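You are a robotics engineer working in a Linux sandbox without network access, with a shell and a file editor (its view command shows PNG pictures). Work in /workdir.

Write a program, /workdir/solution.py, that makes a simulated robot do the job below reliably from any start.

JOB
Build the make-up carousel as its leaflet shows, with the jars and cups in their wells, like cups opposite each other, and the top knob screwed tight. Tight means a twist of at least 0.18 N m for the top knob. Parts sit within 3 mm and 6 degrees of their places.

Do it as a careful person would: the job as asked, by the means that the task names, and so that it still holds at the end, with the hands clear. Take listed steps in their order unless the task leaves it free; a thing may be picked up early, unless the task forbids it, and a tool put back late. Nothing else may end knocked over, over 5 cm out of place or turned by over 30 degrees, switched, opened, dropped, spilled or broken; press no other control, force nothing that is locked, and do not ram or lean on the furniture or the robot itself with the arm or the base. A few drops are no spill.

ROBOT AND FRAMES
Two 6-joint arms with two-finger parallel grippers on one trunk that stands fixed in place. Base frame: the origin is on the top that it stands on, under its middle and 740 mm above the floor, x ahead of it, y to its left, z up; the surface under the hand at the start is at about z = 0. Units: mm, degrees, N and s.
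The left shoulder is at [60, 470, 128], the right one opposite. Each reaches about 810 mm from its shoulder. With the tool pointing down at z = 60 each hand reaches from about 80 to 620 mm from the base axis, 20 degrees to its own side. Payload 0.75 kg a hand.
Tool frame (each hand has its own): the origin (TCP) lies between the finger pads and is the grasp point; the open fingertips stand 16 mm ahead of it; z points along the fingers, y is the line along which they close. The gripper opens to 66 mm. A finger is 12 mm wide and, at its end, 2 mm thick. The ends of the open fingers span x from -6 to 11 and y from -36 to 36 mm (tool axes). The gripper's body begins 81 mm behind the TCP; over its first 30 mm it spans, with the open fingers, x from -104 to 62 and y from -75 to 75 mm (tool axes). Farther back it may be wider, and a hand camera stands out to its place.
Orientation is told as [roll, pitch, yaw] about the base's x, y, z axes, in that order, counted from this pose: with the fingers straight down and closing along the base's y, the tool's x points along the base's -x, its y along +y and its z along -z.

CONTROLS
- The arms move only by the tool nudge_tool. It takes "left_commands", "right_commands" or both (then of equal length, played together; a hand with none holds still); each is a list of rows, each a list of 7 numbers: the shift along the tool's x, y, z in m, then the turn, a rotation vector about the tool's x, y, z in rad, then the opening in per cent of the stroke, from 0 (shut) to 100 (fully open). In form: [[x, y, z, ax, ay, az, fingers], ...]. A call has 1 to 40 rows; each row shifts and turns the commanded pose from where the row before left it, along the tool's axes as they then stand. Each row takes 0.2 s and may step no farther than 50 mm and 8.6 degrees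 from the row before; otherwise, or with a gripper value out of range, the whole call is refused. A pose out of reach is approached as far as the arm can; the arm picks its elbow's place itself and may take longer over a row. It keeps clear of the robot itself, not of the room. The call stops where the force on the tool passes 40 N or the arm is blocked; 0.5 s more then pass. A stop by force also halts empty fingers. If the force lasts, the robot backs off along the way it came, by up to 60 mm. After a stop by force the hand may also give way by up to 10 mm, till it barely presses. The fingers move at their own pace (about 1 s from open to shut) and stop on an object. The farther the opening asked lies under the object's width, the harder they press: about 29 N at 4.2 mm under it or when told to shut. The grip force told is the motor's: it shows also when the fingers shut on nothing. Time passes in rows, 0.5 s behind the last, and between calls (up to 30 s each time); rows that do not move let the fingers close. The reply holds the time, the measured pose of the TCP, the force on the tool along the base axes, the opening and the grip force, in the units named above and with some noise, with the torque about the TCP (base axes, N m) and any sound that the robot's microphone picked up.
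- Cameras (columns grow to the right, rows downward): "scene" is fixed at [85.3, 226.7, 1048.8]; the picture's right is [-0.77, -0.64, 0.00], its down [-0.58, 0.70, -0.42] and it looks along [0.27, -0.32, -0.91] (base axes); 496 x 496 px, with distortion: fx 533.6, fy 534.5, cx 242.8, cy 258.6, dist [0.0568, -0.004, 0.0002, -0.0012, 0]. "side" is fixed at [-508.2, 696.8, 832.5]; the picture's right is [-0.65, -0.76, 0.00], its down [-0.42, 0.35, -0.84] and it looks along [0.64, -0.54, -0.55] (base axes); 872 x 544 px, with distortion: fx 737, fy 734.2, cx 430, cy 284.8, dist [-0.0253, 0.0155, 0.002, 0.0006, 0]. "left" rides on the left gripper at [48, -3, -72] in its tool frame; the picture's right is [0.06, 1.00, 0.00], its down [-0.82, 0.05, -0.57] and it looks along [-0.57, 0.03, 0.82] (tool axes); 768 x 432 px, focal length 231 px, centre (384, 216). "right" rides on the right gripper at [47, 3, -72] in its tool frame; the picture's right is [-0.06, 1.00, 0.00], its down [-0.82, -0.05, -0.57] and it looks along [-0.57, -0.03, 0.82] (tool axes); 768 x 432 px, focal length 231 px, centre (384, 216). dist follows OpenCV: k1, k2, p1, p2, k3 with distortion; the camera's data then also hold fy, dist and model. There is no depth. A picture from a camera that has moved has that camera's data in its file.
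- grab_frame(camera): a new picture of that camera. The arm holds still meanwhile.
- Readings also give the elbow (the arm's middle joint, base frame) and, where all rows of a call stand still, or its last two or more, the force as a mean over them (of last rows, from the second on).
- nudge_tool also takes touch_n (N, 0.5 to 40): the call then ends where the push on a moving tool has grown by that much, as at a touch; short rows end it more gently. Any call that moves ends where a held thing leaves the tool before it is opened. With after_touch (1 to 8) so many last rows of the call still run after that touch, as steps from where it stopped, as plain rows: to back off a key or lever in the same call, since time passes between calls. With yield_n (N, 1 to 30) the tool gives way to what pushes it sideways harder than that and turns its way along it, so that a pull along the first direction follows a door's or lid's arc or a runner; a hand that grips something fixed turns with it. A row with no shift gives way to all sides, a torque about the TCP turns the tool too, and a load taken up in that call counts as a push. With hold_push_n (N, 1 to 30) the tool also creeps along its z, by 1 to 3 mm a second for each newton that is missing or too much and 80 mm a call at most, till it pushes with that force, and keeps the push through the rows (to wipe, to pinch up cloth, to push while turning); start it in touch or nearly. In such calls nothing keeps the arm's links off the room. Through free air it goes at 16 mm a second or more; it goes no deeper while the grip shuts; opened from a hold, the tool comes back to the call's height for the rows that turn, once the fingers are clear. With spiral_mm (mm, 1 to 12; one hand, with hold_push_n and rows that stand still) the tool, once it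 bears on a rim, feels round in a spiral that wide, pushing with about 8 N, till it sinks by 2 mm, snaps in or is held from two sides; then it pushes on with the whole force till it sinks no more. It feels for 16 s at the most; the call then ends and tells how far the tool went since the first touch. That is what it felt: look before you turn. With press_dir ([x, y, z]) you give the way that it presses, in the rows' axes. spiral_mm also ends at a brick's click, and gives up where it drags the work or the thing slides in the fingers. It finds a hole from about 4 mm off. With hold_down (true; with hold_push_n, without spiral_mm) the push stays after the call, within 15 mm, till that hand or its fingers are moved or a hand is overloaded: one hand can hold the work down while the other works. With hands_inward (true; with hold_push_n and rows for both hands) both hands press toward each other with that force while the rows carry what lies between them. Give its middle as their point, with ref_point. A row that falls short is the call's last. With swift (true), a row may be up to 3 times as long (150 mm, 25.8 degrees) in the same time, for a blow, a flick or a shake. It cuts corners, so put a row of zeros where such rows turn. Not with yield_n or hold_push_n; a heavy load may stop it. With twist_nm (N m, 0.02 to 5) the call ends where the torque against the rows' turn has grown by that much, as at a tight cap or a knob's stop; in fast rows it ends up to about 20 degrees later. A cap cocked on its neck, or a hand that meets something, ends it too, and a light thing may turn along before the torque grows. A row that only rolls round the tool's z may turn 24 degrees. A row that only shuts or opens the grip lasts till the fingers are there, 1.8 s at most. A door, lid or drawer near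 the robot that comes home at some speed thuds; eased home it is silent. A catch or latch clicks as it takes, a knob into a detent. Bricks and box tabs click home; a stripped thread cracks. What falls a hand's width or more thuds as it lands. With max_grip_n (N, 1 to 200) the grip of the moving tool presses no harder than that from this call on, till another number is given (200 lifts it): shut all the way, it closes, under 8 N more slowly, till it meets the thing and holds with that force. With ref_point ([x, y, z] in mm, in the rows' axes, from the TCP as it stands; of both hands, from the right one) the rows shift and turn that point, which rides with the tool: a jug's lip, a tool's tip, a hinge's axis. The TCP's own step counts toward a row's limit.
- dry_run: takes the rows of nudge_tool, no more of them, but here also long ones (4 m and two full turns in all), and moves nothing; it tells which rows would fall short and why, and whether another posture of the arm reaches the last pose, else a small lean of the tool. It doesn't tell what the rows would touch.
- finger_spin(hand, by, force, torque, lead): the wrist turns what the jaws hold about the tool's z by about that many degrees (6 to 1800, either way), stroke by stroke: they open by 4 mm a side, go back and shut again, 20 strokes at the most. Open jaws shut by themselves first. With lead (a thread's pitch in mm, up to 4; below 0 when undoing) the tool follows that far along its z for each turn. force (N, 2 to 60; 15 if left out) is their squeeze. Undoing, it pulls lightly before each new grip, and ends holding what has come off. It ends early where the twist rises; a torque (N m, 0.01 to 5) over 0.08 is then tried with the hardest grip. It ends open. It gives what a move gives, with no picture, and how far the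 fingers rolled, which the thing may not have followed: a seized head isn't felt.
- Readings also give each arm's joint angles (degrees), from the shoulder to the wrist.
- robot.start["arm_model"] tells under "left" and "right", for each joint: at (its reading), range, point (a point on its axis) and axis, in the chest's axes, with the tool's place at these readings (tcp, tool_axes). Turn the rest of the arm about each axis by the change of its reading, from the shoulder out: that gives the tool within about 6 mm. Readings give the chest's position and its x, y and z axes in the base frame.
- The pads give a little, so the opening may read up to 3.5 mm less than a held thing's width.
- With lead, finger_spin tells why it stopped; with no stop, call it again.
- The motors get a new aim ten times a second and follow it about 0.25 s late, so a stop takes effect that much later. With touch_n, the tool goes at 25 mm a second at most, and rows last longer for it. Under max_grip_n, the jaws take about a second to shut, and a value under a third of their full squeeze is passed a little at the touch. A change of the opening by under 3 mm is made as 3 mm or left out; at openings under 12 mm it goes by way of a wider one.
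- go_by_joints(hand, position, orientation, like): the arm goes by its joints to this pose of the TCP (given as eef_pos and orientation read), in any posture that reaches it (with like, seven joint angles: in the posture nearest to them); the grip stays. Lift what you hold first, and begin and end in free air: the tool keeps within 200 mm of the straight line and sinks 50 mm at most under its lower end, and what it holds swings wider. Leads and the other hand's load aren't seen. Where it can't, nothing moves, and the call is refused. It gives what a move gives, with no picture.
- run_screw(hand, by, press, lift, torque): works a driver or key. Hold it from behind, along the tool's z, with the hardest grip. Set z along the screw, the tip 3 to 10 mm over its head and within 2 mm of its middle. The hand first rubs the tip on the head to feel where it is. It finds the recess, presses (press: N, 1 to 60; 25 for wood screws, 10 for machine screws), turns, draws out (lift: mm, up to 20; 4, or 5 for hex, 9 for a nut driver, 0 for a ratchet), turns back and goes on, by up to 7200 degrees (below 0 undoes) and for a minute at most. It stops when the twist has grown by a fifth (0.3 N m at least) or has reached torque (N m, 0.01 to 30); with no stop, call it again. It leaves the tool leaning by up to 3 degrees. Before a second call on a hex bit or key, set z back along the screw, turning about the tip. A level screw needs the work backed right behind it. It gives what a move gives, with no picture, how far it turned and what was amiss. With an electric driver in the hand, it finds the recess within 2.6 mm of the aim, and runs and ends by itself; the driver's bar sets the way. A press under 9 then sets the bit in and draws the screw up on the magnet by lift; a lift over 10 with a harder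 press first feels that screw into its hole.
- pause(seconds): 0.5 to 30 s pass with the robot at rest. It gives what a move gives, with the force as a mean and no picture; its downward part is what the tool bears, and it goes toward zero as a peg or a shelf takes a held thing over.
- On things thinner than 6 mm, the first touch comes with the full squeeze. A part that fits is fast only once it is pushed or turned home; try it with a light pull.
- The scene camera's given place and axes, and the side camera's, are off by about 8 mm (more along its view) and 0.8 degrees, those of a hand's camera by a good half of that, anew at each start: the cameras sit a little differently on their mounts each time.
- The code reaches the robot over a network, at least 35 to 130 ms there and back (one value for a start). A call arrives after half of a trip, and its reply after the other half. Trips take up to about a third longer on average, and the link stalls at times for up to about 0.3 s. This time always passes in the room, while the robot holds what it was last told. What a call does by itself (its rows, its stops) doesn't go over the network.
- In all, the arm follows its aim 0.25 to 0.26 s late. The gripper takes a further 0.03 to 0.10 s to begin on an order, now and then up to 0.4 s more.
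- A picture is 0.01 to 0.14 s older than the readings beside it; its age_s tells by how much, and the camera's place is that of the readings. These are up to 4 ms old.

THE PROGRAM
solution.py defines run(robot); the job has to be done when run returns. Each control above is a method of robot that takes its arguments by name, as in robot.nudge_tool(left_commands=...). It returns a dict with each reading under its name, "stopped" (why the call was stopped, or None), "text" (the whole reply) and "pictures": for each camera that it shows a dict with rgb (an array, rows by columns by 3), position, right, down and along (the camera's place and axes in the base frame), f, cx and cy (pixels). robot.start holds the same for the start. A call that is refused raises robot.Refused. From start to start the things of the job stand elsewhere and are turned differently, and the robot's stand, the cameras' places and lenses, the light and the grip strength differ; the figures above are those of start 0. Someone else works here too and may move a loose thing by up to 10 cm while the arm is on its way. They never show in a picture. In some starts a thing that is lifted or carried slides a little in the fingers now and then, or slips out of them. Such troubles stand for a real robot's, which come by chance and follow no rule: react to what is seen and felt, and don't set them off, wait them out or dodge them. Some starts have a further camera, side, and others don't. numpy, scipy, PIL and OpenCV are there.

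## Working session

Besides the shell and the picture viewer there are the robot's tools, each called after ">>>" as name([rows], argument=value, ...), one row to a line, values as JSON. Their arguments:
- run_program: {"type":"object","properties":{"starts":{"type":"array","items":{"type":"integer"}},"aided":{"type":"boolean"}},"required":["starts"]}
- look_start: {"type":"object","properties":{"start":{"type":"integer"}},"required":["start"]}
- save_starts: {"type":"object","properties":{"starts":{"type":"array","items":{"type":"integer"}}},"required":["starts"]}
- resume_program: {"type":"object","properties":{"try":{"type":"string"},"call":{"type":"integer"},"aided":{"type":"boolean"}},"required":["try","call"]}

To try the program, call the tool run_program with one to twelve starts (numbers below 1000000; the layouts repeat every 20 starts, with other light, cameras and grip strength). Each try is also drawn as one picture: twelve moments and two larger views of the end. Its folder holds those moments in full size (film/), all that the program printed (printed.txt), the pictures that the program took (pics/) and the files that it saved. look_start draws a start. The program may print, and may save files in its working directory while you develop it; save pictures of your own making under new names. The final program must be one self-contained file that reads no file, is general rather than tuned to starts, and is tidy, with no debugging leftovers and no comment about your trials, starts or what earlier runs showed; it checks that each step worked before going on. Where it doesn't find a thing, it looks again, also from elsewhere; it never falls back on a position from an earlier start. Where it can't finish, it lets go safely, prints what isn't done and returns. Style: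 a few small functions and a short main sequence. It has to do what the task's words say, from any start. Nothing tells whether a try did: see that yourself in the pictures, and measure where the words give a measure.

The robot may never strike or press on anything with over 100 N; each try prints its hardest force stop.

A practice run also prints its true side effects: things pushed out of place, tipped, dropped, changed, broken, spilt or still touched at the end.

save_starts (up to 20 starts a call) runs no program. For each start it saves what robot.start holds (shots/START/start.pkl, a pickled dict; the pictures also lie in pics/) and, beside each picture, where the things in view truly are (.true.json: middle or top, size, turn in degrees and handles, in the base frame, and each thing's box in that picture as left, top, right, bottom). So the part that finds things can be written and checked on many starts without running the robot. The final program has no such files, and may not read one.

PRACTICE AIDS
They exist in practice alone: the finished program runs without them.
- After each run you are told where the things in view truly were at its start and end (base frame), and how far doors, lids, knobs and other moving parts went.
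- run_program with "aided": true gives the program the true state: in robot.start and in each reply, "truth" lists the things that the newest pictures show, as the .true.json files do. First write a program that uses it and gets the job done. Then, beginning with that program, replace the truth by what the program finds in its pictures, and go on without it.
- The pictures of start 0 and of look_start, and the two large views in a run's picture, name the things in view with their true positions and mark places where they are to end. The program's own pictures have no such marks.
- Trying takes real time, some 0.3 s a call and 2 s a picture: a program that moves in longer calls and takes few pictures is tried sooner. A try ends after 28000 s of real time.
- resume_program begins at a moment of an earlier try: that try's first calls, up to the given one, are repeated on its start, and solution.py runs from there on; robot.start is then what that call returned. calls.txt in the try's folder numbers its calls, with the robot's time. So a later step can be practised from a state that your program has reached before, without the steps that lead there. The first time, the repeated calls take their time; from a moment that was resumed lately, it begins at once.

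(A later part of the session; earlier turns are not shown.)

View /tmp/m.png

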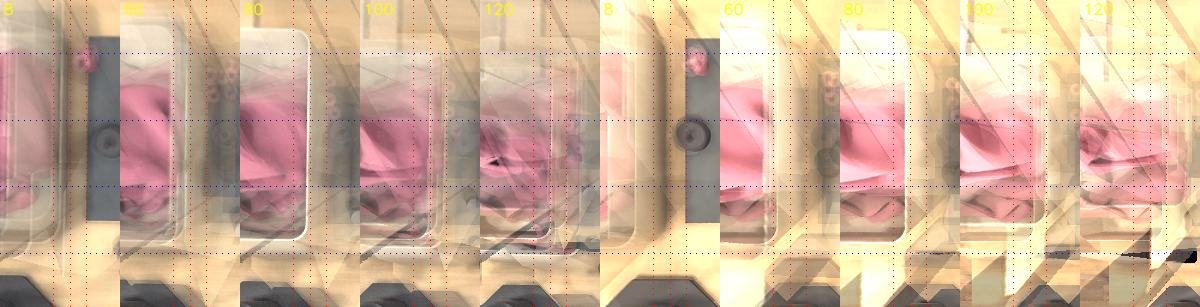

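```bash
cd /workdir/dev; wc -l src/*.py *.py; cat src/a_geom.py src/b_arm.py
```

```text
    69 src/a_geom.py
   176 src/b_arm.py
    99 src/c_view.py
   138 src/c_wparts.py
    39 src/d_cal.py
    75 src/e_plan.py
   115 src/f_find.py
    11 cal0.py
    34 dbg.py
     5 dry.py
    36 e1.py
    79 e2.py
   112 e3.py
   113 e4.py
   120 e5.py
   121 e6.py
    34 e7.py
    27 fr.py
    21 fr2.py
    15 fr3.py
    25 lib0.py
    62 lib1.py
    97 lib2.py
    84 lib3.py
    17 mont.py
    69 off.py
    25 show.py
     5 sv.py
    19 t1.py
    10 t10.py
    14 t11.py
    26 t12.py
    11 t13.py
    16 t14.py
    19 t15.py
    10 t16.py
    27 t2.py
    22 t3.py
     4 t4.py
    13 t5.py
    27 t6.py
    41 t7.py
    22 t8.py
    11 t9.py
   100 vis0.py
  2215 total
"""Builds the make-up carousel with two arms and their hand cameras. Units: mm, degrees, N."""
import itertools
import warnings

import cv2
import numpy as np
from scipy.ndimage import maximum_filter, maximum_filter1d
from scipy.signal import fftconvolve
from scipy.spatial.transform import Rotation

inv, norm = np.linalg.inv, np.linalg.norm


class Trouble(Exception):
    """A step did not work out."""


# ---------------------------------------------------------------- poses (4 x 4 matrices)

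def frame(place=(0, 0, 0), turn=(0, 0, 0), axes=None):
    """A pose at a place, turned by a rotation vector or so as to have the given axes."""
    pose = np.eye(4)
    turn = np.radians(np.array(turn, float)) if axes is None else Rotation.from_matrix(np.transpose(axes)).as_rotvec()
    pose[:3, :3], pose[:3, 3] = cv2.Rodrigues(turn)[0], place
    return pose


def spin(angle):
    return frame(turn=(0, 0, angle))


def raised(pose, height):
    return frame((0, 0, height)) @ pose


def nudged(pose, step):
    """The pose shifted and turned about its own origin, along the base's axes."""
    return frame(pose[:3, 3] + step[:3], step[3:]) @ frame(-pose[:3, 3]) @ pose


def gap(goal, pose):
    """The step that nudges the pose onto the goal."""
    turn = Rotation.from_matrix(goal[:3, :3] @ pose[:3, :3].T).as_rotvec(degrees=True)
    return np.r_[goal[:3, 3] - pose[:3, 3], turn]


def carried(pose, points):
    return np.asarray(points, float) @ pose[:3, :3].T + pose[:3, 3]


def bearing(vector):
    return np.degrees(np.arctan2(vector[1], vector[0]))


def wrapped(angle, period=360):
    return (angle + period / 2) % period - period / 2


def tilt(pose):
    return np.degrees(np.arccos(np.clip(pose[2, 2], -1, 1)))


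DOWN = frame(turn=(0, 180, 0))


def pointing(place, yaw, lean=0):
    """A tool pose: its camera looks toward the bearing yaw, and the fingers lean that way."""
    return frame(place, (0, 0, yaw)) @ frame(turn=(0, -lean, 0)) @ DOWN



# ---------------------------------------------------------------- an arm

JOINTS = [0, 1, 3, 4, 5, 6]
STIFFNESS = np.radians([43, 265, 227, 78, 37, 10])      # N m a degree
FRICTION = np.array([.1, .15, .38, .15, .18, .16])      # degrees by which an unloaded joint trails
# What is learnt of an arm: joint offsets (6), the pose of its base (6) and that of its camera (6).
ERROR_SPREAD = np.array([1, .6, .6, 2.5, 2.5, 2.5, 4, 4, 2, .4, .4, .1, 4, 4, 8, .4, .4, .4])


class Arm:
    def __init__(self, robot, side):
        self.robot, self.side = robot, side
        start, model = robot.start, robot.start['arm_model'][side]
        chest = frame(start['chest position'], axes=start['chest axes'])
        self.zero = np.array(model['at'])[JOINTS]
        self.limits = np.array(model['range'])[JOINTS].T + [[4], [-4]]
        self.limits[1, 4] -= 9      # a wrist bent to its limit is not where it reads
        self.limits[0, 1] = -26     # the elbow stays over the robot's own stand, off any wall
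        self.pivots = carried(chest, np.array(model['point'])[JOINTS])
        self.axes = np.array(model['axis'])[JOINTS] @ chest[:3, :3].T
        self.axes /= norm(self.axes, axis=1, keepdims=True)
        self.tool = chest @ frame(model['tcp'], axes=model['tool_axes'])
        self.errors, self.bias, self.opening = np.zeros(len(ERROR_SPREAD)), np.zeros(6), 100
        self.white = np.zeros(2)        # its camera's colour cast
        self.press = 0                  # the force with which it is to bear down
        self.part = self.held = None    # what it holds, and that part's pose in the tool's frame
        self.read(start)
        self.mount = inv(self.reading) @ camera_pose(start['pictures'][side])
        self.synchronise()

    def chain(self, q):
        """The tool's pose, its Jacobian (per degree) and the joints' places at these joint angles."""
        pose, axes, pivots = np.eye(4), np.zeros((6, 3)), np.zeros((6, 3))
        for j, angle in enumerate(q - self.zero):
            axes[j], pivots[j] = pose[:3, :3] @ self.axes[j], carried(pose, self.pivots[j])
            link = frame(turn=self.axes[j] * angle)
            link[:3, 3] = self.pivots[j] - link[:3, :3] @ self.pivots[j]
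            pose = pose @ link
        pose = pose @ self.tool
        return pose, np.vstack([np.radians(np.cross(axes, pose[:3, 3] - pivots).T), axes.T]), pivots

    def true_pose(self, q, errors=None):
        """Where the tool really is when the motors read q."""
        errors = self.errors if errors is None else errors
        return frame(self.pivots[0] + errors[6:9], errors[9:12]) @ frame(-self.pivots[0]) @ self.chain(q + errors[:6])[0]

    def camera(self, q, errors=None):
        errors = self.errors if errors is None else errors
        return self.true_pose(q, errors) @ self.mount @ frame(errors[12:15], errors[15:])

    def nearest(self, goal, q=None):
        """The joint angles that bring the tool nearest to the goal; its place counts before its direction."""
        if q is None:
            waist = bearing(goal[:3, 3] - self.pivots[0]) - bearing(self.pivots[4] - self.pivots[0])
            q = np.array([self.zero[0] + wrapped(waist) * self.axes[0, 2], 10, 70, 0, 90, 0])
            pose, jacobian, _ = self.chain(q)
            q[5] = gap(goal, pose)[3:] @ jacobian[3:, 5]
        weight = np.array([1, 1, 1, .4, .4, .4])
        for _ in range(15):
            error, jacobian = gap(goal, self.true_pose(q)) * weight, self.chain(q)[1] * weight[:, None]
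            for _ in range(2):
                step = np.linalg.solve(jacobian.T @ jacobian + .002 * np.eye(6), jacobian.T @ error)
                jacobian *= (q != np.where(step > 0, self.limits[1], self.limits[0]))
            if abs(step).max() < .005:
                break
            q = np.clip(q + step * min(1, 25 / abs(step).max()), *self.limits)
        return q

    def solve(self, goal):
        """The joint angles that put the tool at the goal, or None."""
        q = self.nearest(goal)
        return q if norm(gap(goal, self.true_pose(q))) < .3 else None

    def read(self, reply):
        self.reply, self.width = reply, reply[self.side + '_grip_width']
        turn = Rotation.from_euler('xyz', reply[self.side + '_orientation'], degrees=True)
        self.reading = frame(reply[self.side + '_eef_pos'], turn.as_rotvec(degrees=True)) @ DOWN
        coarse = np.array(reply[self.side + '_joint angles'])[JOINTS]
        pose, jacobian, _ = self.chain(coarse)
        self.q = coarse + np.linalg.lstsq(jacobian, gap(self.reading, pose), rcond=.005)[0]

    @property
    def pose(self):
        return self.true_pose(self.q)

    def slack(self, q):
        """The command that holds the joints at q, and how far it may stray before they move."""
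        pose, jacobian, pivots = self.chain(q)
        tcp, shoulder, elbow, wrist = pose[:3, 3], pivots[1], pivots[2], pivots[4]
        sink = np.c_[jacobian[4], -jacobian[3], np.zeros(6)] / 1000
        weights = ((8, (shoulder + elbow) / 2, 1), (5.5, (elbow + wrist) / 2, 2),
                   (6.2, .55 * wrist + .45 * tcp, 5), ((self.part.weight if self.part else 0) - self.press, tcp, 5))
        sag = sum(w * ((at - pivots) * sink).sum(1) * (np.arange(6) <= last) for w, at, last in weights) / STIFFNESS
        return q - sag - self.bias, FRICTION + abs(sag) * [0, .5, 0, 0, 0, 0]

    def synchronise(self, aim=None):
        """Makes the commanded pose a known one: at the start, after a stop, and when many rows have added up."""
        self.aim = self.chain(self.slack(self.q)[0])[0] if aim is None else aim
        angles = Rotation.from_matrix((self.aim @ DOWN)[:3, :3]).as_euler('xyz', degrees=True)
        self.read(self.robot.go_by_joints(hand=self.side, position=self.aim[:3, 3].tolist(), orientation=angles.tolist(),
                                          like=self.reply[self.side + '_joint angles']))

    def play(self, commands, **options):
        """Sends joint commands, one a row."""
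        rows = []
        for q in commands:
            aim = self.chain(q)[0]
            step = gap(inv(self.aim) @ aim, np.eye(4))
            rows.append([*(step[:3] / 1000).tolist(), *np.radians(step[3:]).tolist(), float(self.opening)])
            self.aim = aim
        for first in range(0, len(rows), 40):
            self.read(self.robot.nudge_tool(**{self.side + '_commands': rows[first:first + 40]}, **options))
            if self.reply['stopped']:
                reason = self.reply['stopped']
                self.synchronise()
                raise Trouble(f'the {self.side} arm was stopped: {reason}')

    def line(self, goal, pace):
        """Postures, a pace apart, that take the tool in a straight line to the goal."""
        end, origin = self.nearest(goal), self.pose[:3, 3]
        count = int(max(norm(goal[:3, 3] - origin) / pace, abs(end - self.q).max() / 8)) + 1
        postures = []
        for share in np.arange(1, count + 1) / count:
            blend = self.q + share * (end - self.q)
            way = self.true_pose(blend)
            way[:3, 3] = origin + share * (goal[:3, 3] - origin)
            postures.append(self.nearest(way, blend))
        return postures

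    def follow(self, postures, dwell=3):
        """Goes through the postures, leading each joint by its friction."""
        commands = []
        for first, last in zip([self.q] + postures, postures):
            step = gap(self.chain(last)[0], self.chain(first)[0])
            count = int(max(norm(step[:3]) / 33, norm(step[3:]) / 6, abs(last - first).max() / 9)) + 1
            for q in np.linspace(first, last, count + 1)[1:]:
                middle, band = self.slack(q)
                commands.append(middle + band * np.clip((last - first) / .1, -1, 1))
        self.play(commands + commands[-1:] * dwell + [middle])

    def move(self, goal, pace=30):
        self.follow(self.line(goal, pace))

    def arrive(self, goal):
        """Ends a free move at the goal, and learns from it how far the joints rest off their aim."""
        self.synchronise(self.aim)
        self.move(goal, 20)
        self.bias += .25 * np.clip(self.q - self.nearest(goal), -.4, .4)

    def settle(self, goal, within):
        """Goes to the goal, then shakes waist and wrist free of their friction till the load is right over its place."""
        self.move(goal, 6)
        point, free = self.held if self.part else frame(PAD), [0, 4]
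        aim, trim = self.nearest(goal), 0
        for attempt in range(6):
            miss = (goal @ point - self.pose @ point)[:2, 3]
            if norm(miss) < within:
                break
            levers = [(self.true_pose(self.q + change) @ point - self.pose @ point)[:2, 3] for change in np.eye(6)[free]]
            step = np.linalg.solve(np.transpose(levers), miss)
            trim += .35 * step * (attempt > 0)
            aim[free] = self.q[free] + step + trim
            middle, band = self.slack(aim)
            swing = np.zeros(6)
            swing[free] = band[free] * np.sign(step)
            self.play([middle + swing * size for size in (4, -3.2, 2.5, -2, 1.6, -1.3, 1, 0)])

    def grip(self, opening, force=200):
        """Sets the fingers to an opening in mm, pressing no harder than the force."""
        self.opening = float(np.clip(opening / .66, 0, 100))
        self.play([self.slack(self.q)[0]] * 7, max_grip_n=force)

    def look(self):
        return View(self, self.robot.grab_frame(camera=self.side)['pictures'][self.side])
```

```bash
cd /workdir/dev; cat src/c_view.py src/c_wparts.py
```

```text
# ---------------------------------------------------------------- pictures and outlines

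# A finger's hull: tool x, distance out from its pad, tool z.
FINGER = np.array([(9, 0, 16), (-2, 0, 16), (9, 3, 16), (18, 12, -32), (26, 10, -50), (27, 50, -50), (-14, 0, -90), (-14, 50, -90)])


def camera_pose(picture):
    return frame(picture['position'], axes=[picture[axis] for axis in ('right', 'down', 'along')])


class View:
    """A picture of a hand's camera, with that camera's true pose."""

    def __init__(self, arm, picture):
        self.arm, self.q, self.width = arm, arm.q, arm.width
        self.rgb = picture['rgb'].astype(np.float32)
        self.focal, self.middle = picture['f'], np.array([picture['cx'], picture['cy']]) - .5
        self.place()

    def place(self):
        self.pose, tool = self.arm.camera(self.q), self.arm.true_pose(self.q)
        self.free = np.pad(np.ones(np.array(self.rgb.shape[:2]) - 8, np.uint8), 4)
        for side in (1, -1):
            self.cover(carried(tool, (FINGER + [0, self.width / 2, 0]) * [1, side, 1]))

    def cover(self, points):
        """Leaves out the part of the picture that these points span."""
        hull = cv2.convexHull(self.project(points).astype(np.int32))
        cv2.fillConvexPoly(self.free, hull, 0)
        cv2.polylines(self.free, [hull], True, 0, 8)

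    def project(self, points):
        local = carried(inv(self.pose), points)
        return np.clip(local[..., :2] / np.maximum(local[..., 2:], 1) * self.focal + self.middle, -9e3, 9e3)

    def sample(self, pixels, image=None, method=cv2.INTER_CUBIC):
        grid = pixels.reshape(len(pixels), -1, 2).astype(np.float32)
        values = cv2.remap(self.rgb if image is None else image, grid, None, method)
        return values.reshape(*pixels.shape[:-1], -1)

    def shows(self, pixels):
        return self.sample(pixels, self.free, cv2.INTER_NEAREST)[..., 0] > 0

    def edges(self, part, pose, reach):
        """For each point of the part's outline: how it moves with the pose, how far off an edge is, and how strong."""
        outline = part.outline(carried(inv(pose), self.pose[:3, 3]))
        points = carried(pose, outline[:, :3])
        pixels = self.project(points)
        along = self.project(carried(pose, outline[:, :3] + .2 * outline[:, 3:6])) - pixels
        along /= norm(along, axis=1, keepdims=True) + 1e-9
        across = along[:, ::-1] * [-1, 1]
        steps = np.arange(-reach - 1, reach + 1.1, .5)
        line = pixels[:, None] + steps[:, None] * across[:, None]
        colours = sum(self.sample(line + k * along[:, None]) for k in (-1, 0, 1)) / 3
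        change, steps = colours[:, 2:] - colours[:, :-2], steps[2:-2]
        sign = outline[:, 6:7]
        slope = np.where(sign == 0, np.sqrt((change ** 2).mean(2)), np.maximum(change.mean(2) * sign, 0))
        before, here, after = slope[:, :-2], slope[:, 1:-1], slope[:, 2:]
        peaks = here * (here >= before) * (here > after) * np.exp(-.5 * (steps / reach) ** 2)
        best = np.arange(len(outline)), peaks.argmax(1)
        shift = steps[best[1]] + .25 * (before - after)[best] / np.minimum((before - 2 * here + after)[best], -1e-6)
        strength = here[best] * (peaks[best] > 0) / (colours.mean((1, 2)) + 30)
        local = carried(inv(self.pose), points)
        depth = np.maximum(local[:, 2:], 1)
        pull = np.c_[across, -(across * local[:, :2] / depth).sum(1)] * self.focal / depth @ self.pose[:3, :3].T
        jacobian = np.c_[pull, np.radians(np.cross(points - pose[:3, 3], pull))]
        return jacobian, shift, np.where(self.shows(pixels), strength, np.nan)

    def tints(self, points):
        """Log red and log blue over green at those of the points that show."""
        pixels = self.project(points)
        shade = np.log(self.sample(pixels).clip(0) + 5)[self.shows(pixels)]
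        return shade[:, ::2] - shade[:, 1:2] - self.arm.white


class Fit:
    """Moves a part's outline, by about the spread at most, onto the edges in the views.
    seen is the share of it that is in view, and support the share of that which lies on edges."""

    def __init__(self, views, part, guess, spread, reaches=(8, 5, 3, 2, 1.5)):
        self.view, self.part, self.pose = views[0], part, guess
        prior = np.diag(1 / np.array(spread, float) ** 2)
        for reach in reaches:
            jacobian, shift, strength = map(np.concatenate, zip(*(view.edges(part, self.pose, reach) for view in views)))
            step, strayed, clear = np.zeros(6), gap(self.pose, guess), strength > .03
            for scale in np.maximum([reach, reach / 2, reach / 4, reach / 5], .35):
                weight = clear / (1 + ((shift - jacobian @ step) / scale) ** 2) / max(1, reach / 2) ** 2
                self.information = jacobian.T @ (jacobian * weight[:, None])
                step = np.linalg.solve(self.information + prior, jacobian.T @ (weight * shift) - prior @ strayed)
            self.pose = nudged(self.pose, step)
        seen = np.isfinite(strength)
        self.seen, self.support = seen.mean(), (clear & (abs(shift - jacobian @ step) < .8)).sum() / max(seen.sum(), 1)


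def best_fit(views, part, guess, spread, around=3):
    """The best of the fits from the guess and from places around it."""
    shifts = around * np.array([(0, 0, 0), (1, 0, 0), (-1, 0, 0), (0, 1, 0), (0, -1, 0)])
    return max((Fit(views, part, guess @ frame(shift), spread, (6, 4, 3, 2, 1.5)) for shift in shifts), key=lambda fit: fit.support)

# ---------------------------------------------------------------- the parts (origin: middle of the underside)

WHITE, GREY, BRASS, PINK, TEAL, PURPLE = (0, 0), (0, .06), (.15, -.35), (.35, .12), (-.53, .03), (.23, .44)
LEANS = (0, -12, 12, -24, 24)
PAD = np.array([3, 0, 9])       # the point between the fingertips that meets a part's axis


def arc(radius, height, sign, centre=(0, 0), count=40, middle=0, half=np.pi):
    """Outline rows: point, tangent and contrast (1: brighter outside, -1: brighter inside, 0: either)."""
    angle = middle + half * ((np.arange(count) + .5) / count * 2 - 1)
    cos, sin, one = np.cos(angle), np.sin(angle), np.ones(count)
    return np.c_[centre[0] + radius * cos, centre[1] + radius * sin, height * one, -sin, cos, 0 * one, sign * one]


def segment(first, last, count):
    first, last = np.array(first, float), np.array(last, float)
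    share = (np.arange(count)[:, None] + .5) / count
    return np.c_[first + share * (last - first), np.tile((last - first) / norm(last - first), (count, 1)), np.zeros(count)]


class Part:
    """A round part. It is taken across its width, at the height grip, with the fingers at one of the leans."""
    spins = range(0, 360, 20)       # turns that make no difference to the hand

    def __init__(self, name, count, tint, radius, height, grip, bands=(), circles=(), leans=LEANS, squeeze=200, weight=.2):
        self.name, self.count, self.tint = name, count, tint
        self.radius, self.height, self.width = radius, height, 2 * radius
        self.bands, self.circles = bands, list(circles)     # heights of the edges round its side; edges on its top
        self.squeeze, self.weight = squeeze, weight
        self.grasps = [pointing((0, 0, grip + abs(lean) / 12), 0, lean) @ frame(-PAD) for lean in leans]

    def outline(self, eye):
        """The edges that show from the eye, a point in the part's own frame."""
        toward = np.arctan2(eye[1], eye[0])
        half = np.arccos(min(1, self.radius / norm(eye[:2])))
        low, high = self.bands[0], self.bands[-1]
        edges = self.circles * int(eye[2] > self.height)
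        for height in self.bands:
            if height == high < eye[2] or height == low > eye[2]:
                edges.append(arc(self.radius, height, 0, count=48))
            elif half > .5:
                edges.append(arc(self.radius, height, 0, count=16, middle=toward, half=half))
        if half > .5:
            for x, y in arc(self.radius, 0, 0, count=2, middle=toward, half=2 * half)[:, :2]:
                edges.append(segment((x, y, low), (x, y, high), int((high - low) / 3)))
        return np.vstack(edges)

    def surface(self):
        return np.vstack([arc(self.radius, z, 0, count=16)[:, :3] for z in np.linspace(0, self.height, 4)])

    def core(self):
        """Points that show the part's tint from any side."""
        return arc(.65 * self.radius, self.height - 3, 0, count=12)[:, :3]

    def stances(self, fallen):
        """Poses in which it may rest on the origin: upright, or else askew on an edge, on its side, upside down."""
        if not fallen:
            return [np.eye(4)]
        middle = frame((0, 0, -self.height / 2))
        askew = [spin(turn) @ frame((0, 0, self.height / 2 + 4), (0, 18, 0)) @ middle for turn in range(0, 360, 90)]
        lying = [spin(turn) @ frame((0, 0, self.radius), (0, 90, 0)) @ middle for turn in range(0, 360, 15)]
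        return askew + lying * (self.height > self.radius) + [frame((0, 0, self.height), (0, 180, 0))] * (self.height > 20)


class Disc(Part):
    """A wide, white part with a stem in its middle, by which it is taken."""

    def __init__(self, name, radius, height, stem, grip, circles, weight):
        super().__init__(name, 1, WHITE, radius, height, grip, circles=circles, leans=[0], weight=weight)
        self.width = 2 * stem

    def outline(self, eye):
        return np.vstack(self.circles)

    def core(self):
        return arc(.65 * self.radius, 6, 0, count=12)[:, :3]

    def stances(self, fallen):
        return [spin(turn) for turn in range(0, 90 if len(self.circles) > 1 else 1, 10)] * (not fallen)

    def surface(self):
        stem = [arc(self.width / 2, z, 0, count=6)[:, :3] for z in np.linspace(self.height, 20, self.height // 8)]
        return np.vstack(stem + [arc(self.radius, z, 0, count=48)[:, :3] for z in (0, self.circles[0][0, 2])])


class Divider(Part):
    spins = (0, 180)

    def __init__(self):
        super().__init__('divider', 4, PINK, 36, 40, 31)
        self.width = 4
        self.grasps = [frame((10, 0, 31), (0, lean, 0)) @ pointing((0, 0, 0), yaw) @ frame(-PAD)
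                       for yaw in (0, 180) for lean in (0, 10, 20)]

    def outline(self, eye):
        x, y = np.array([self.radius, self.width / 2]) * np.where(eye[:2] < 0, -1, 1)
        top = [(x, y, self.height), (-x, y, self.height), (-x, -y, self.height), (x, -y, self.height)]
        edges = [segment(a, b, 20 if a[1] == b[1] else 6) for a, b in zip(top, top[1:] + top[:1])]
        uprights = [(x, y), (-x, y)] * int(abs(eye[1]) > 15) + [(x, -y)] * int(abs(eye[0]) > 45)
        return np.vstack(edges + [segment((a, b, 14), (a, b, self.height), 10) for a, b in uprights])

    def core(self):
        return segment((-30, 0, 37), (30, 0, 37), 12)[:, :3]

    def stances(self, fallen):
        stance = frame((0, self.height / 2, 2), (90, 0, 0)) if fallen else frame((0, 0, 3))
        return [spin(turn) @ stance for turn in range(0, 180, 10)]

    def surface(self):
        return np.array(list(itertools.product(np.linspace(-36, 36, 9), (-2, 2), (0, 20, 40))))


def tier(name, radius, height, rim, hub, pitch, well, well_top):
    circles = [arc(radius, rim, -1, count=160), arc(radius - 3.2, rim, 1, count=100),
               arc(hub, height, -1, count=36), arc(4.5, height, 1, count=24)]
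    for centre in arc(pitch, 0, 0, count=4)[:, :2]:
        circles += [arc(well, well_top, 1, centre, 32), arc(well + 3, well_top, -1, centre, 32)]
    return Disc(name, radius, height, hub, height - 6, circles, radius / 70)


FOOT = Disc('foot', 70, 166, 4, 120, [arc(70, 11.3, -1, count=160)], 6)
LARGE = tier('large tier', 90, 62, 18.1, 13, 56, 17.1, 9.4)
SMALL = tier('small tier', 68, 42, 11.1, 11, 43, 17.4, 10.3)
RING = Part('bearing ring', 1, GREY, 24, 10, 8.5, (0, 10), [arc(5.3, 10, 0, count=16)])
SLEEVE = Part('spacer sleeve', 1, PINK, 12.5, 16, 10, (0, 16), [arc(4.5, 14.5, 0, count=16)])
COLLAR = Part('collar', 1, BRASS, 12, 9, 8.5, (0, 9), [arc(4.5, 8, 0, count=16)])
KNOB = Part('top knob', 1, BRASS, 15, 24.3, 15, (7, 20.8), [arc(12, 24.3, 0)], leans=[0])
JAR = Part('powder jar', 4, GREY, 16.4, 29, 22, (2, 20, 28.8), squeeze=20)
TALL = Part('tall cup', 2, TEAL, 17, 38, 26, (1.5, 38), [arc(15, 38, 0)], squeeze=15)
LOW = Part('low cup', 2, PURPLE, 17, 26, 19, (1.5, 26), [arc(15, 26, 0)], squeeze=15)
DIVIDER = Divider()
PARTS = (LARGE, SMALL, FOOT, DIVIDER, RING, TALL, LOW, JAR, KNOB, SLEEVE, COLLAR)


class Thing:
    def __init__(self, part, pose):
        self.part, self.pose = part, pose
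```

```bash
cd /workdir/dev; cat src/d_cal.py src/e_plan.py src/f_find.py
```

```text
# ---------------------------------------------------------------- learning the arms' errors

MAT = 8     # height of the mat that the parts lie on


def upright(pose, height):
    return frame((*pose[:2, 3], height), (0, 0, bearing(pose[:, 0])))


def calibrate(arms, sightings):
    """Fits the arms' errors to sightings (name, fit) of things that stand still on the mat."""
    things = {name: upright(fit.pose, MAT) for name, fit in sightings}
    size, unsteadiness = len(ERROR_SPREAD), np.diag([.2] * 3 + [.07] * 3) ** 2
    seen = [inv(fit.view.pose) @ fit.pose for _, fit in sightings]
    prior = np.r_[np.tile(1 / ERROR_SPREAD ** 2, len(arms)), np.full(3 * len(things), 1e-4)]
    for sweep in range(6):
        normal = np.diag(prior)
        gradient = prior * np.r_[np.ravel([arm.errors for arm in arms]), np.zeros(3 * len(things))]
        for (name, fit), relative in zip(sightings, seen):
            arm, thing = fit.view.arm, len(arms) * size + 3 * list(things).index(name)
            miss, *varied = (gap(arm.camera(fit.view.q, arm.errors + change) @ relative, things[name])
                             for change in .01 * np.eye(size + 1, size, -1))
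            jacobian = np.zeros((6, len(prior)))
            jacobian[:, arms.index(arm) * size:][:, :size] = (varied - miss).T / .01
            jacobian[[0, 1, 5], [thing, thing + 1, thing + 2]] = -1
            weight = fit.information @ inv(np.eye(6) + unsteadiness @ fit.information)
            weight /= 1 + (sweep > 1) * (miss @ weight @ miss) / 16
            normal, gradient = normal + jacobian.T @ weight @ jacobian, gradient + jacobian.T @ weight @ miss
        step = -np.linalg.solve(normal, gradient)
        for arm, change in zip(arms, step[:len(arms) * size].reshape(-1, size)):
            arm.errors = arm.errors + change
        for name, (east, north, turn) in zip(list(things), step[len(arms) * size:].reshape(-1, 3)):
            things[name] = nudged(things[name], np.array([east, north, 0, 0, 0, turn]))
    for (_, fit), relative in zip(sightings, seen):
        fit.view.place()
        fit.pose = fit.view.pose @ relative
    return things



# ---------------------------------------------------------------- keeping clear of things

# Boxes round the hand, as x, y and z ranges; the fingers' y counts from their pads.
FINGER_BOXES = np.array([[(-8 + end / 4, 14 - end / 4), (0, np.interp(end, [-50, -20, 0, 16], [25, 17, 9, 2])), (end, start)]
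                         for start, end in itertools.pairwise([16, 10, 4, -2, -9, -17, -27, -45, -81])])
BODY_BOXES = np.array([[(-37, 30), (-77, 77), (-110, -81)], [(25, 63), (-12, 12), (-95, -72)],
                       [(-116, -37), (-23, 23), (-142, -95)], [(-40, 40), (-40, 40), (-225, -110)]], float)
CRUISE = 62     # above every small part that lies about


def clearance(tool, opening, obstacles):
    """How far the hand keeps from the obstacles' points; the table counts for all but the fingertips."""
    fingers = FINGER_BOXES + np.array([0, opening / 2, 0])[:, None]
    boxes = np.concatenate([fingers, fingers * [[1], [-1], [1]], BODY_BOXES])
    middle, half = boxes.mean(2), abs(np.diff(boxes)[..., 0]) / 2
    lowest = (carried(tool, middle)[:, 2] - half @ abs(tool[2, :3]))[middle[:, 2] < 0]
    local = carried(inv(tool), obstacles)
    local = local[(abs(local - [-25, 0, -105]) < [120, 107, 150]).all(1)]
    distance = (abs(local[:, None] - middle) - half).max(2)
    return min(distance.min(initial=30), lowest.min() - MAT + 4)


def passes(arm, tool, obstacles, margin=20):
    """Whether the hand, with what it holds, is high and free enough to travel through this pose."""
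    if arm.part:
        pose = tool @ arm.held
        local = carried(inv(pose), obstacles)
        beside = np.hypot(local[:, 0], local[:, 1]) - arm.part.radius
        if ((beside < margin) & (local[:, 2] > -margin) & (local[:, 2] < arm.part.height + margin)).any():
            return False
        if carried(pose, arm.part.surface())[:, 2].min() < CRUISE:
            return False
    return tool[2, 3] > CRUISE + 16 and clearance(tool, arm.width if arm.part else 66, obstacles) > margin


def travel(arm, goal, obstacles):
    """Takes the tool to the goal: up, over whatever is in the way, and down."""
    postures = [arm.q] + arm.line(raised(goal, 10), 28)
    poses = [arm.true_pose(q) for q in postures]
    heights = np.array([pose[2, 3] for pose in poses])
    for i, (q, pose) in enumerate(zip(postures, poses)):
        while heights[i] < 330 and not passes(arm, arm.true_pose(q), obstacles):
            heights[i] += 10
            q = arm.nearest(raised(pose, heights[i] - pose[2, 3]), q)
    heights = maximum_filter1d(heights, 3)
    heights = np.minimum(np.maximum.accumulate(heights), np.maximum.accumulate(heights[::-1])[::-1])
    lifts = heights - [pose[2, 3] for pose in poses]
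    way = [(0, lift) for lift in np.arange(25, lifts[0], 25)] + list(enumerate(lifts))
    arm.follow([arm.nearest(raised(poses[i], lift), postures[i]) for i, lift in way], dwell=0)
    arm.arrive(goal)


def ease(arm, tool, opening, obstacles, rise):
    """A score for working at this tool pose and up to that much above it; 0 is ideal."""
    q = [arm.solve(tool), arm.solve(raised(tool, rise))]
    if q[0] is None or q[1] is None:
        return -np.inf
    q, room = np.array(q), min(clearance(raised(tool, height), opening, obstacles) for height in np.arange(0, rise + 20, 22))
    strain = np.maximum(0, [q[:, 4].max() - 108, 30 - q[:, 4].min(), 22 - q[:, 2].min(), abs(q[:, 3]).max() - 40,
                            abs(q[:, 5]).max() - 150])
    return -strain.sum() / 2 - 40 / min(room, 12) + 40 / 12 - abs(q[0, 5]) / 200 if room > 1 else -np.inf


def easiest(arm, tools, opening, obstacles, rise):
    """The best of these tool poses, after its score."""
    return max(((ease(arm, tool, opening, obstacles, rise), tool) for tool in tools), key=lambda entry: entry[0])


def block(low, high, step=12):
    """Points on the top and the sides of a box."""
    axes = [np.linspace(a, b, int((b - a) / step) + 2) for a, b in zip(low, high)]
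    points = np.array(list(itertools.product(*axes)))
    return points[np.isclose(points, low)[:, :2].any(1) | np.isclose(points, high).any(1)]


# ---------------------------------------------------------------- finding the parts

CELL = 3
SURE = .6       # the share of an outline that has to lie on edges
TABLE = np.stack(np.meshgrid(np.arange(0., 570, CELL), np.arange(-600., 600, CELL), indexing='ij'), -1)


def plan_view(views, height):
    """The table as from straight above, at this height: in each cell the median log colour that the views show."""
    points, layers = np.dstack([TABLE, height + 0 * TABLE[..., 0]]), []
    for view in views:
        pixels, rays = view.project(points), view.pose[:3, 3] - points
        shown = view.shows(pixels) & (rays[..., 2] > .55 * norm(rays, axis=2))
        shade = np.log(view.sample(pixels, method=cv2.INTER_LINEAR) + 5) - np.insert(view.arm.white, 1, 0)
        layers.append(np.where(shown[..., None], shade, np.nan).astype(np.float32))
    with warnings.catch_warnings(action='ignore'):
        return np.nanmedian(layers, 0)


def edge_field(plan):
    """The plan's edges as complex numbers of twice their angle, near 1 in size where an edge is clear."""
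    down, across = np.gradient(plan, axis=(0, 1))
    field = np.nan_to_num(((across - 1j * down) ** 2).mean(2))
    return field / (abs(field) + .002)


def from_above(part, stance):
    """The points and directions of the part's outline, as from high above."""
    outline = part.outline(carried(inv(stance), (1, 0, 900)))
    outline = np.c_[carried(stance, outline[:, :3]), outline[:, 3:6] @ stance[:3, :3].T]
    return outline[abs(outline[:, 5]) < .7]


def matches(field, outline, least):
    """The places on the table where the outline fits the edges, each after its score."""
    cells = np.round(outline[:, :2] / CELL).astype(int)
    size = abs(cells).max()
    kernel = np.zeros((2 * size + 1, 2 * size + 1), complex)
    np.add.at(kernel, tuple((size - cells).T), np.exp(-2j * np.arctan2(outline[:, 4], outline[:, 3])))
    score = fftconvolve(field, kernel / len(cells), 'same').real
    return [(score[i, j], TABLE[i, j]) for i, j in np.argwhere((score == maximum_filter(score, 7)) & (score > least))]


def sight_tier(view, part):
    """Searches one picture, whose camera need not be known well, for a tier. Gives its fit or None."""
    field, fits = edge_field(cv2.GaussianBlur(plan_view([view], 20), (5, 5), 1.2)), []
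    rim = np.vstack([arc(part.radius * size, 0, 0, count=90) for size in (.96, 1, 1.04)])
    for _, place in sorted(matches(field, rim, .25), key=lambda match: -match[0])[:3]:
        spread = [15, 15, 15, 3, 3, 8]
        rough = [Fit([view], part, frame((*place, MAT), (0, 0, turn)), spread, (8, 6, 4, 3)) for turn in range(0, 90, 15)]
        fits.append(Fit([view], part, max(rough, key=lambda fit: fit.support).pose, spread, (4, 3, 2, 1.5)))
    return max((fit for fit in fits if fit.support > .6 and fit.seen > .6), key=lambda fit: fit.support, default=None)


def find_mat(views):
    """The mat's corners with the lowest and the highest x and y."""
    plan = plan_view(views, MAT)
    bluish = np.uint8(plan[..., 2] - plan[..., 0] > -.1)
    _, labels, sizes, _ = cv2.connectedComponentsWithStats(cv2.morphologyEx(bluish, cv2.MORPH_OPEN, np.ones((3, 3))))
    mat = labels == 1 + sizes[1:, cv2.CC_STAT_AREA].argmax()
    rows, columns = (np.flatnonzero(share > .25 * share.max()) for share in (mat.mean(1), mat.mean(0)))
    return TABLE[rows[0], columns[0]] - CELL / 2, TABLE[rows[-1], columns[-1]] + CELL / 2


def floor_at(mat, places):
    return MAT * ((places > mat[0]) & (places < mat[1])).all(-1)


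def examine(views, part, guess):
    """Fits the part in those views of one arm that show that place best. Gives the fit, or None if it is not there."""
    core = carried(guess, part.core())
    views = sorted((view for view in views if view.shows(view.project(core)).mean() > .8),
                   key=lambda view: norm(view.pose[:3, 3] - core[0]))
    views = [view for view in views if view.arm is views[0].arm][:4]
    if not views or norm(np.median(np.vstack([view.tints(core) for view in views]), 0) - part.tint) > .22:
        return None
    spread = [4, 4, 3] + ([1, 1, 5] if tilt(guess) < 1 else [8, 8, 8])
    fit = Fit(views, part, guess, spread, (5, 3, 1.5))
    if fit.support > SURE / 2:
        fit = best_fit(views, part, guess, spread)
        fit.support = np.mean([Fit([view], part, fit.pose, [1] * 6, (2, 1.5)).support for view in views])
    return fit if fit.support > SURE else None


def locate(views, mat, wanted):
    """Finds the wanted parts (a list with repeats) on the table, the upright ones first."""
    fields, found = {}, []

    def taken(pose):
        return any(norm(middle(thing.part, thing.pose)[:2] - pose[:2, 3]) < thing.part.width / 2 + 9 or
                   isinstance(thing.part, Disc) and norm(thing.pose[:2, 3] - pose[:2, 3]) < thing.part.radius for thing in found)

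    for fallen, part in itertools.product((False, True), PARTS):
        missing, guesses = wanted.count(part) - sum(thing.part is part for thing in found), []
        for stance in part.stances(fallen) * (missing > 0):
            outline = from_above(part, stance)
            height = 6 * round(np.median(outline[:, 2]) / 6)
            if height not in fields:
                fields[height] = edge_field(plan_view(views, floor_at(mat, TABLE) + height))
            guesses += [(score, frame((*place, floor_at(mat, place))), stance) for score, place in matches(fields[height], outline, .25)]
        guesses = sorted((guess for guess in guesses if not taken(guess[1])), key=lambda guess: -guess[0])
        fits = [(examine(views, part, place @ stance), stance) for _, place, stance in guesses[:300]]
        for fit, stance in sorted((entry for entry in fits if entry[0]), key=lambda entry: -entry[0].support):
            if missing and not taken(fit.pose @ frame((0, 0, part.height / 2))):
                floor = MAT * (fit.pose[2, 3] - stance[2, 3] > MAT / 2)
                found.append(Thing(part, fit.pose if fallen else upright(fit.pose, floor + stance[2, 3])))
                found[-1].support = fit.support
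                missing -= 1
    return found


def middle(part, pose):
    return carried(pose, (0, 0, part.height / 2))
```

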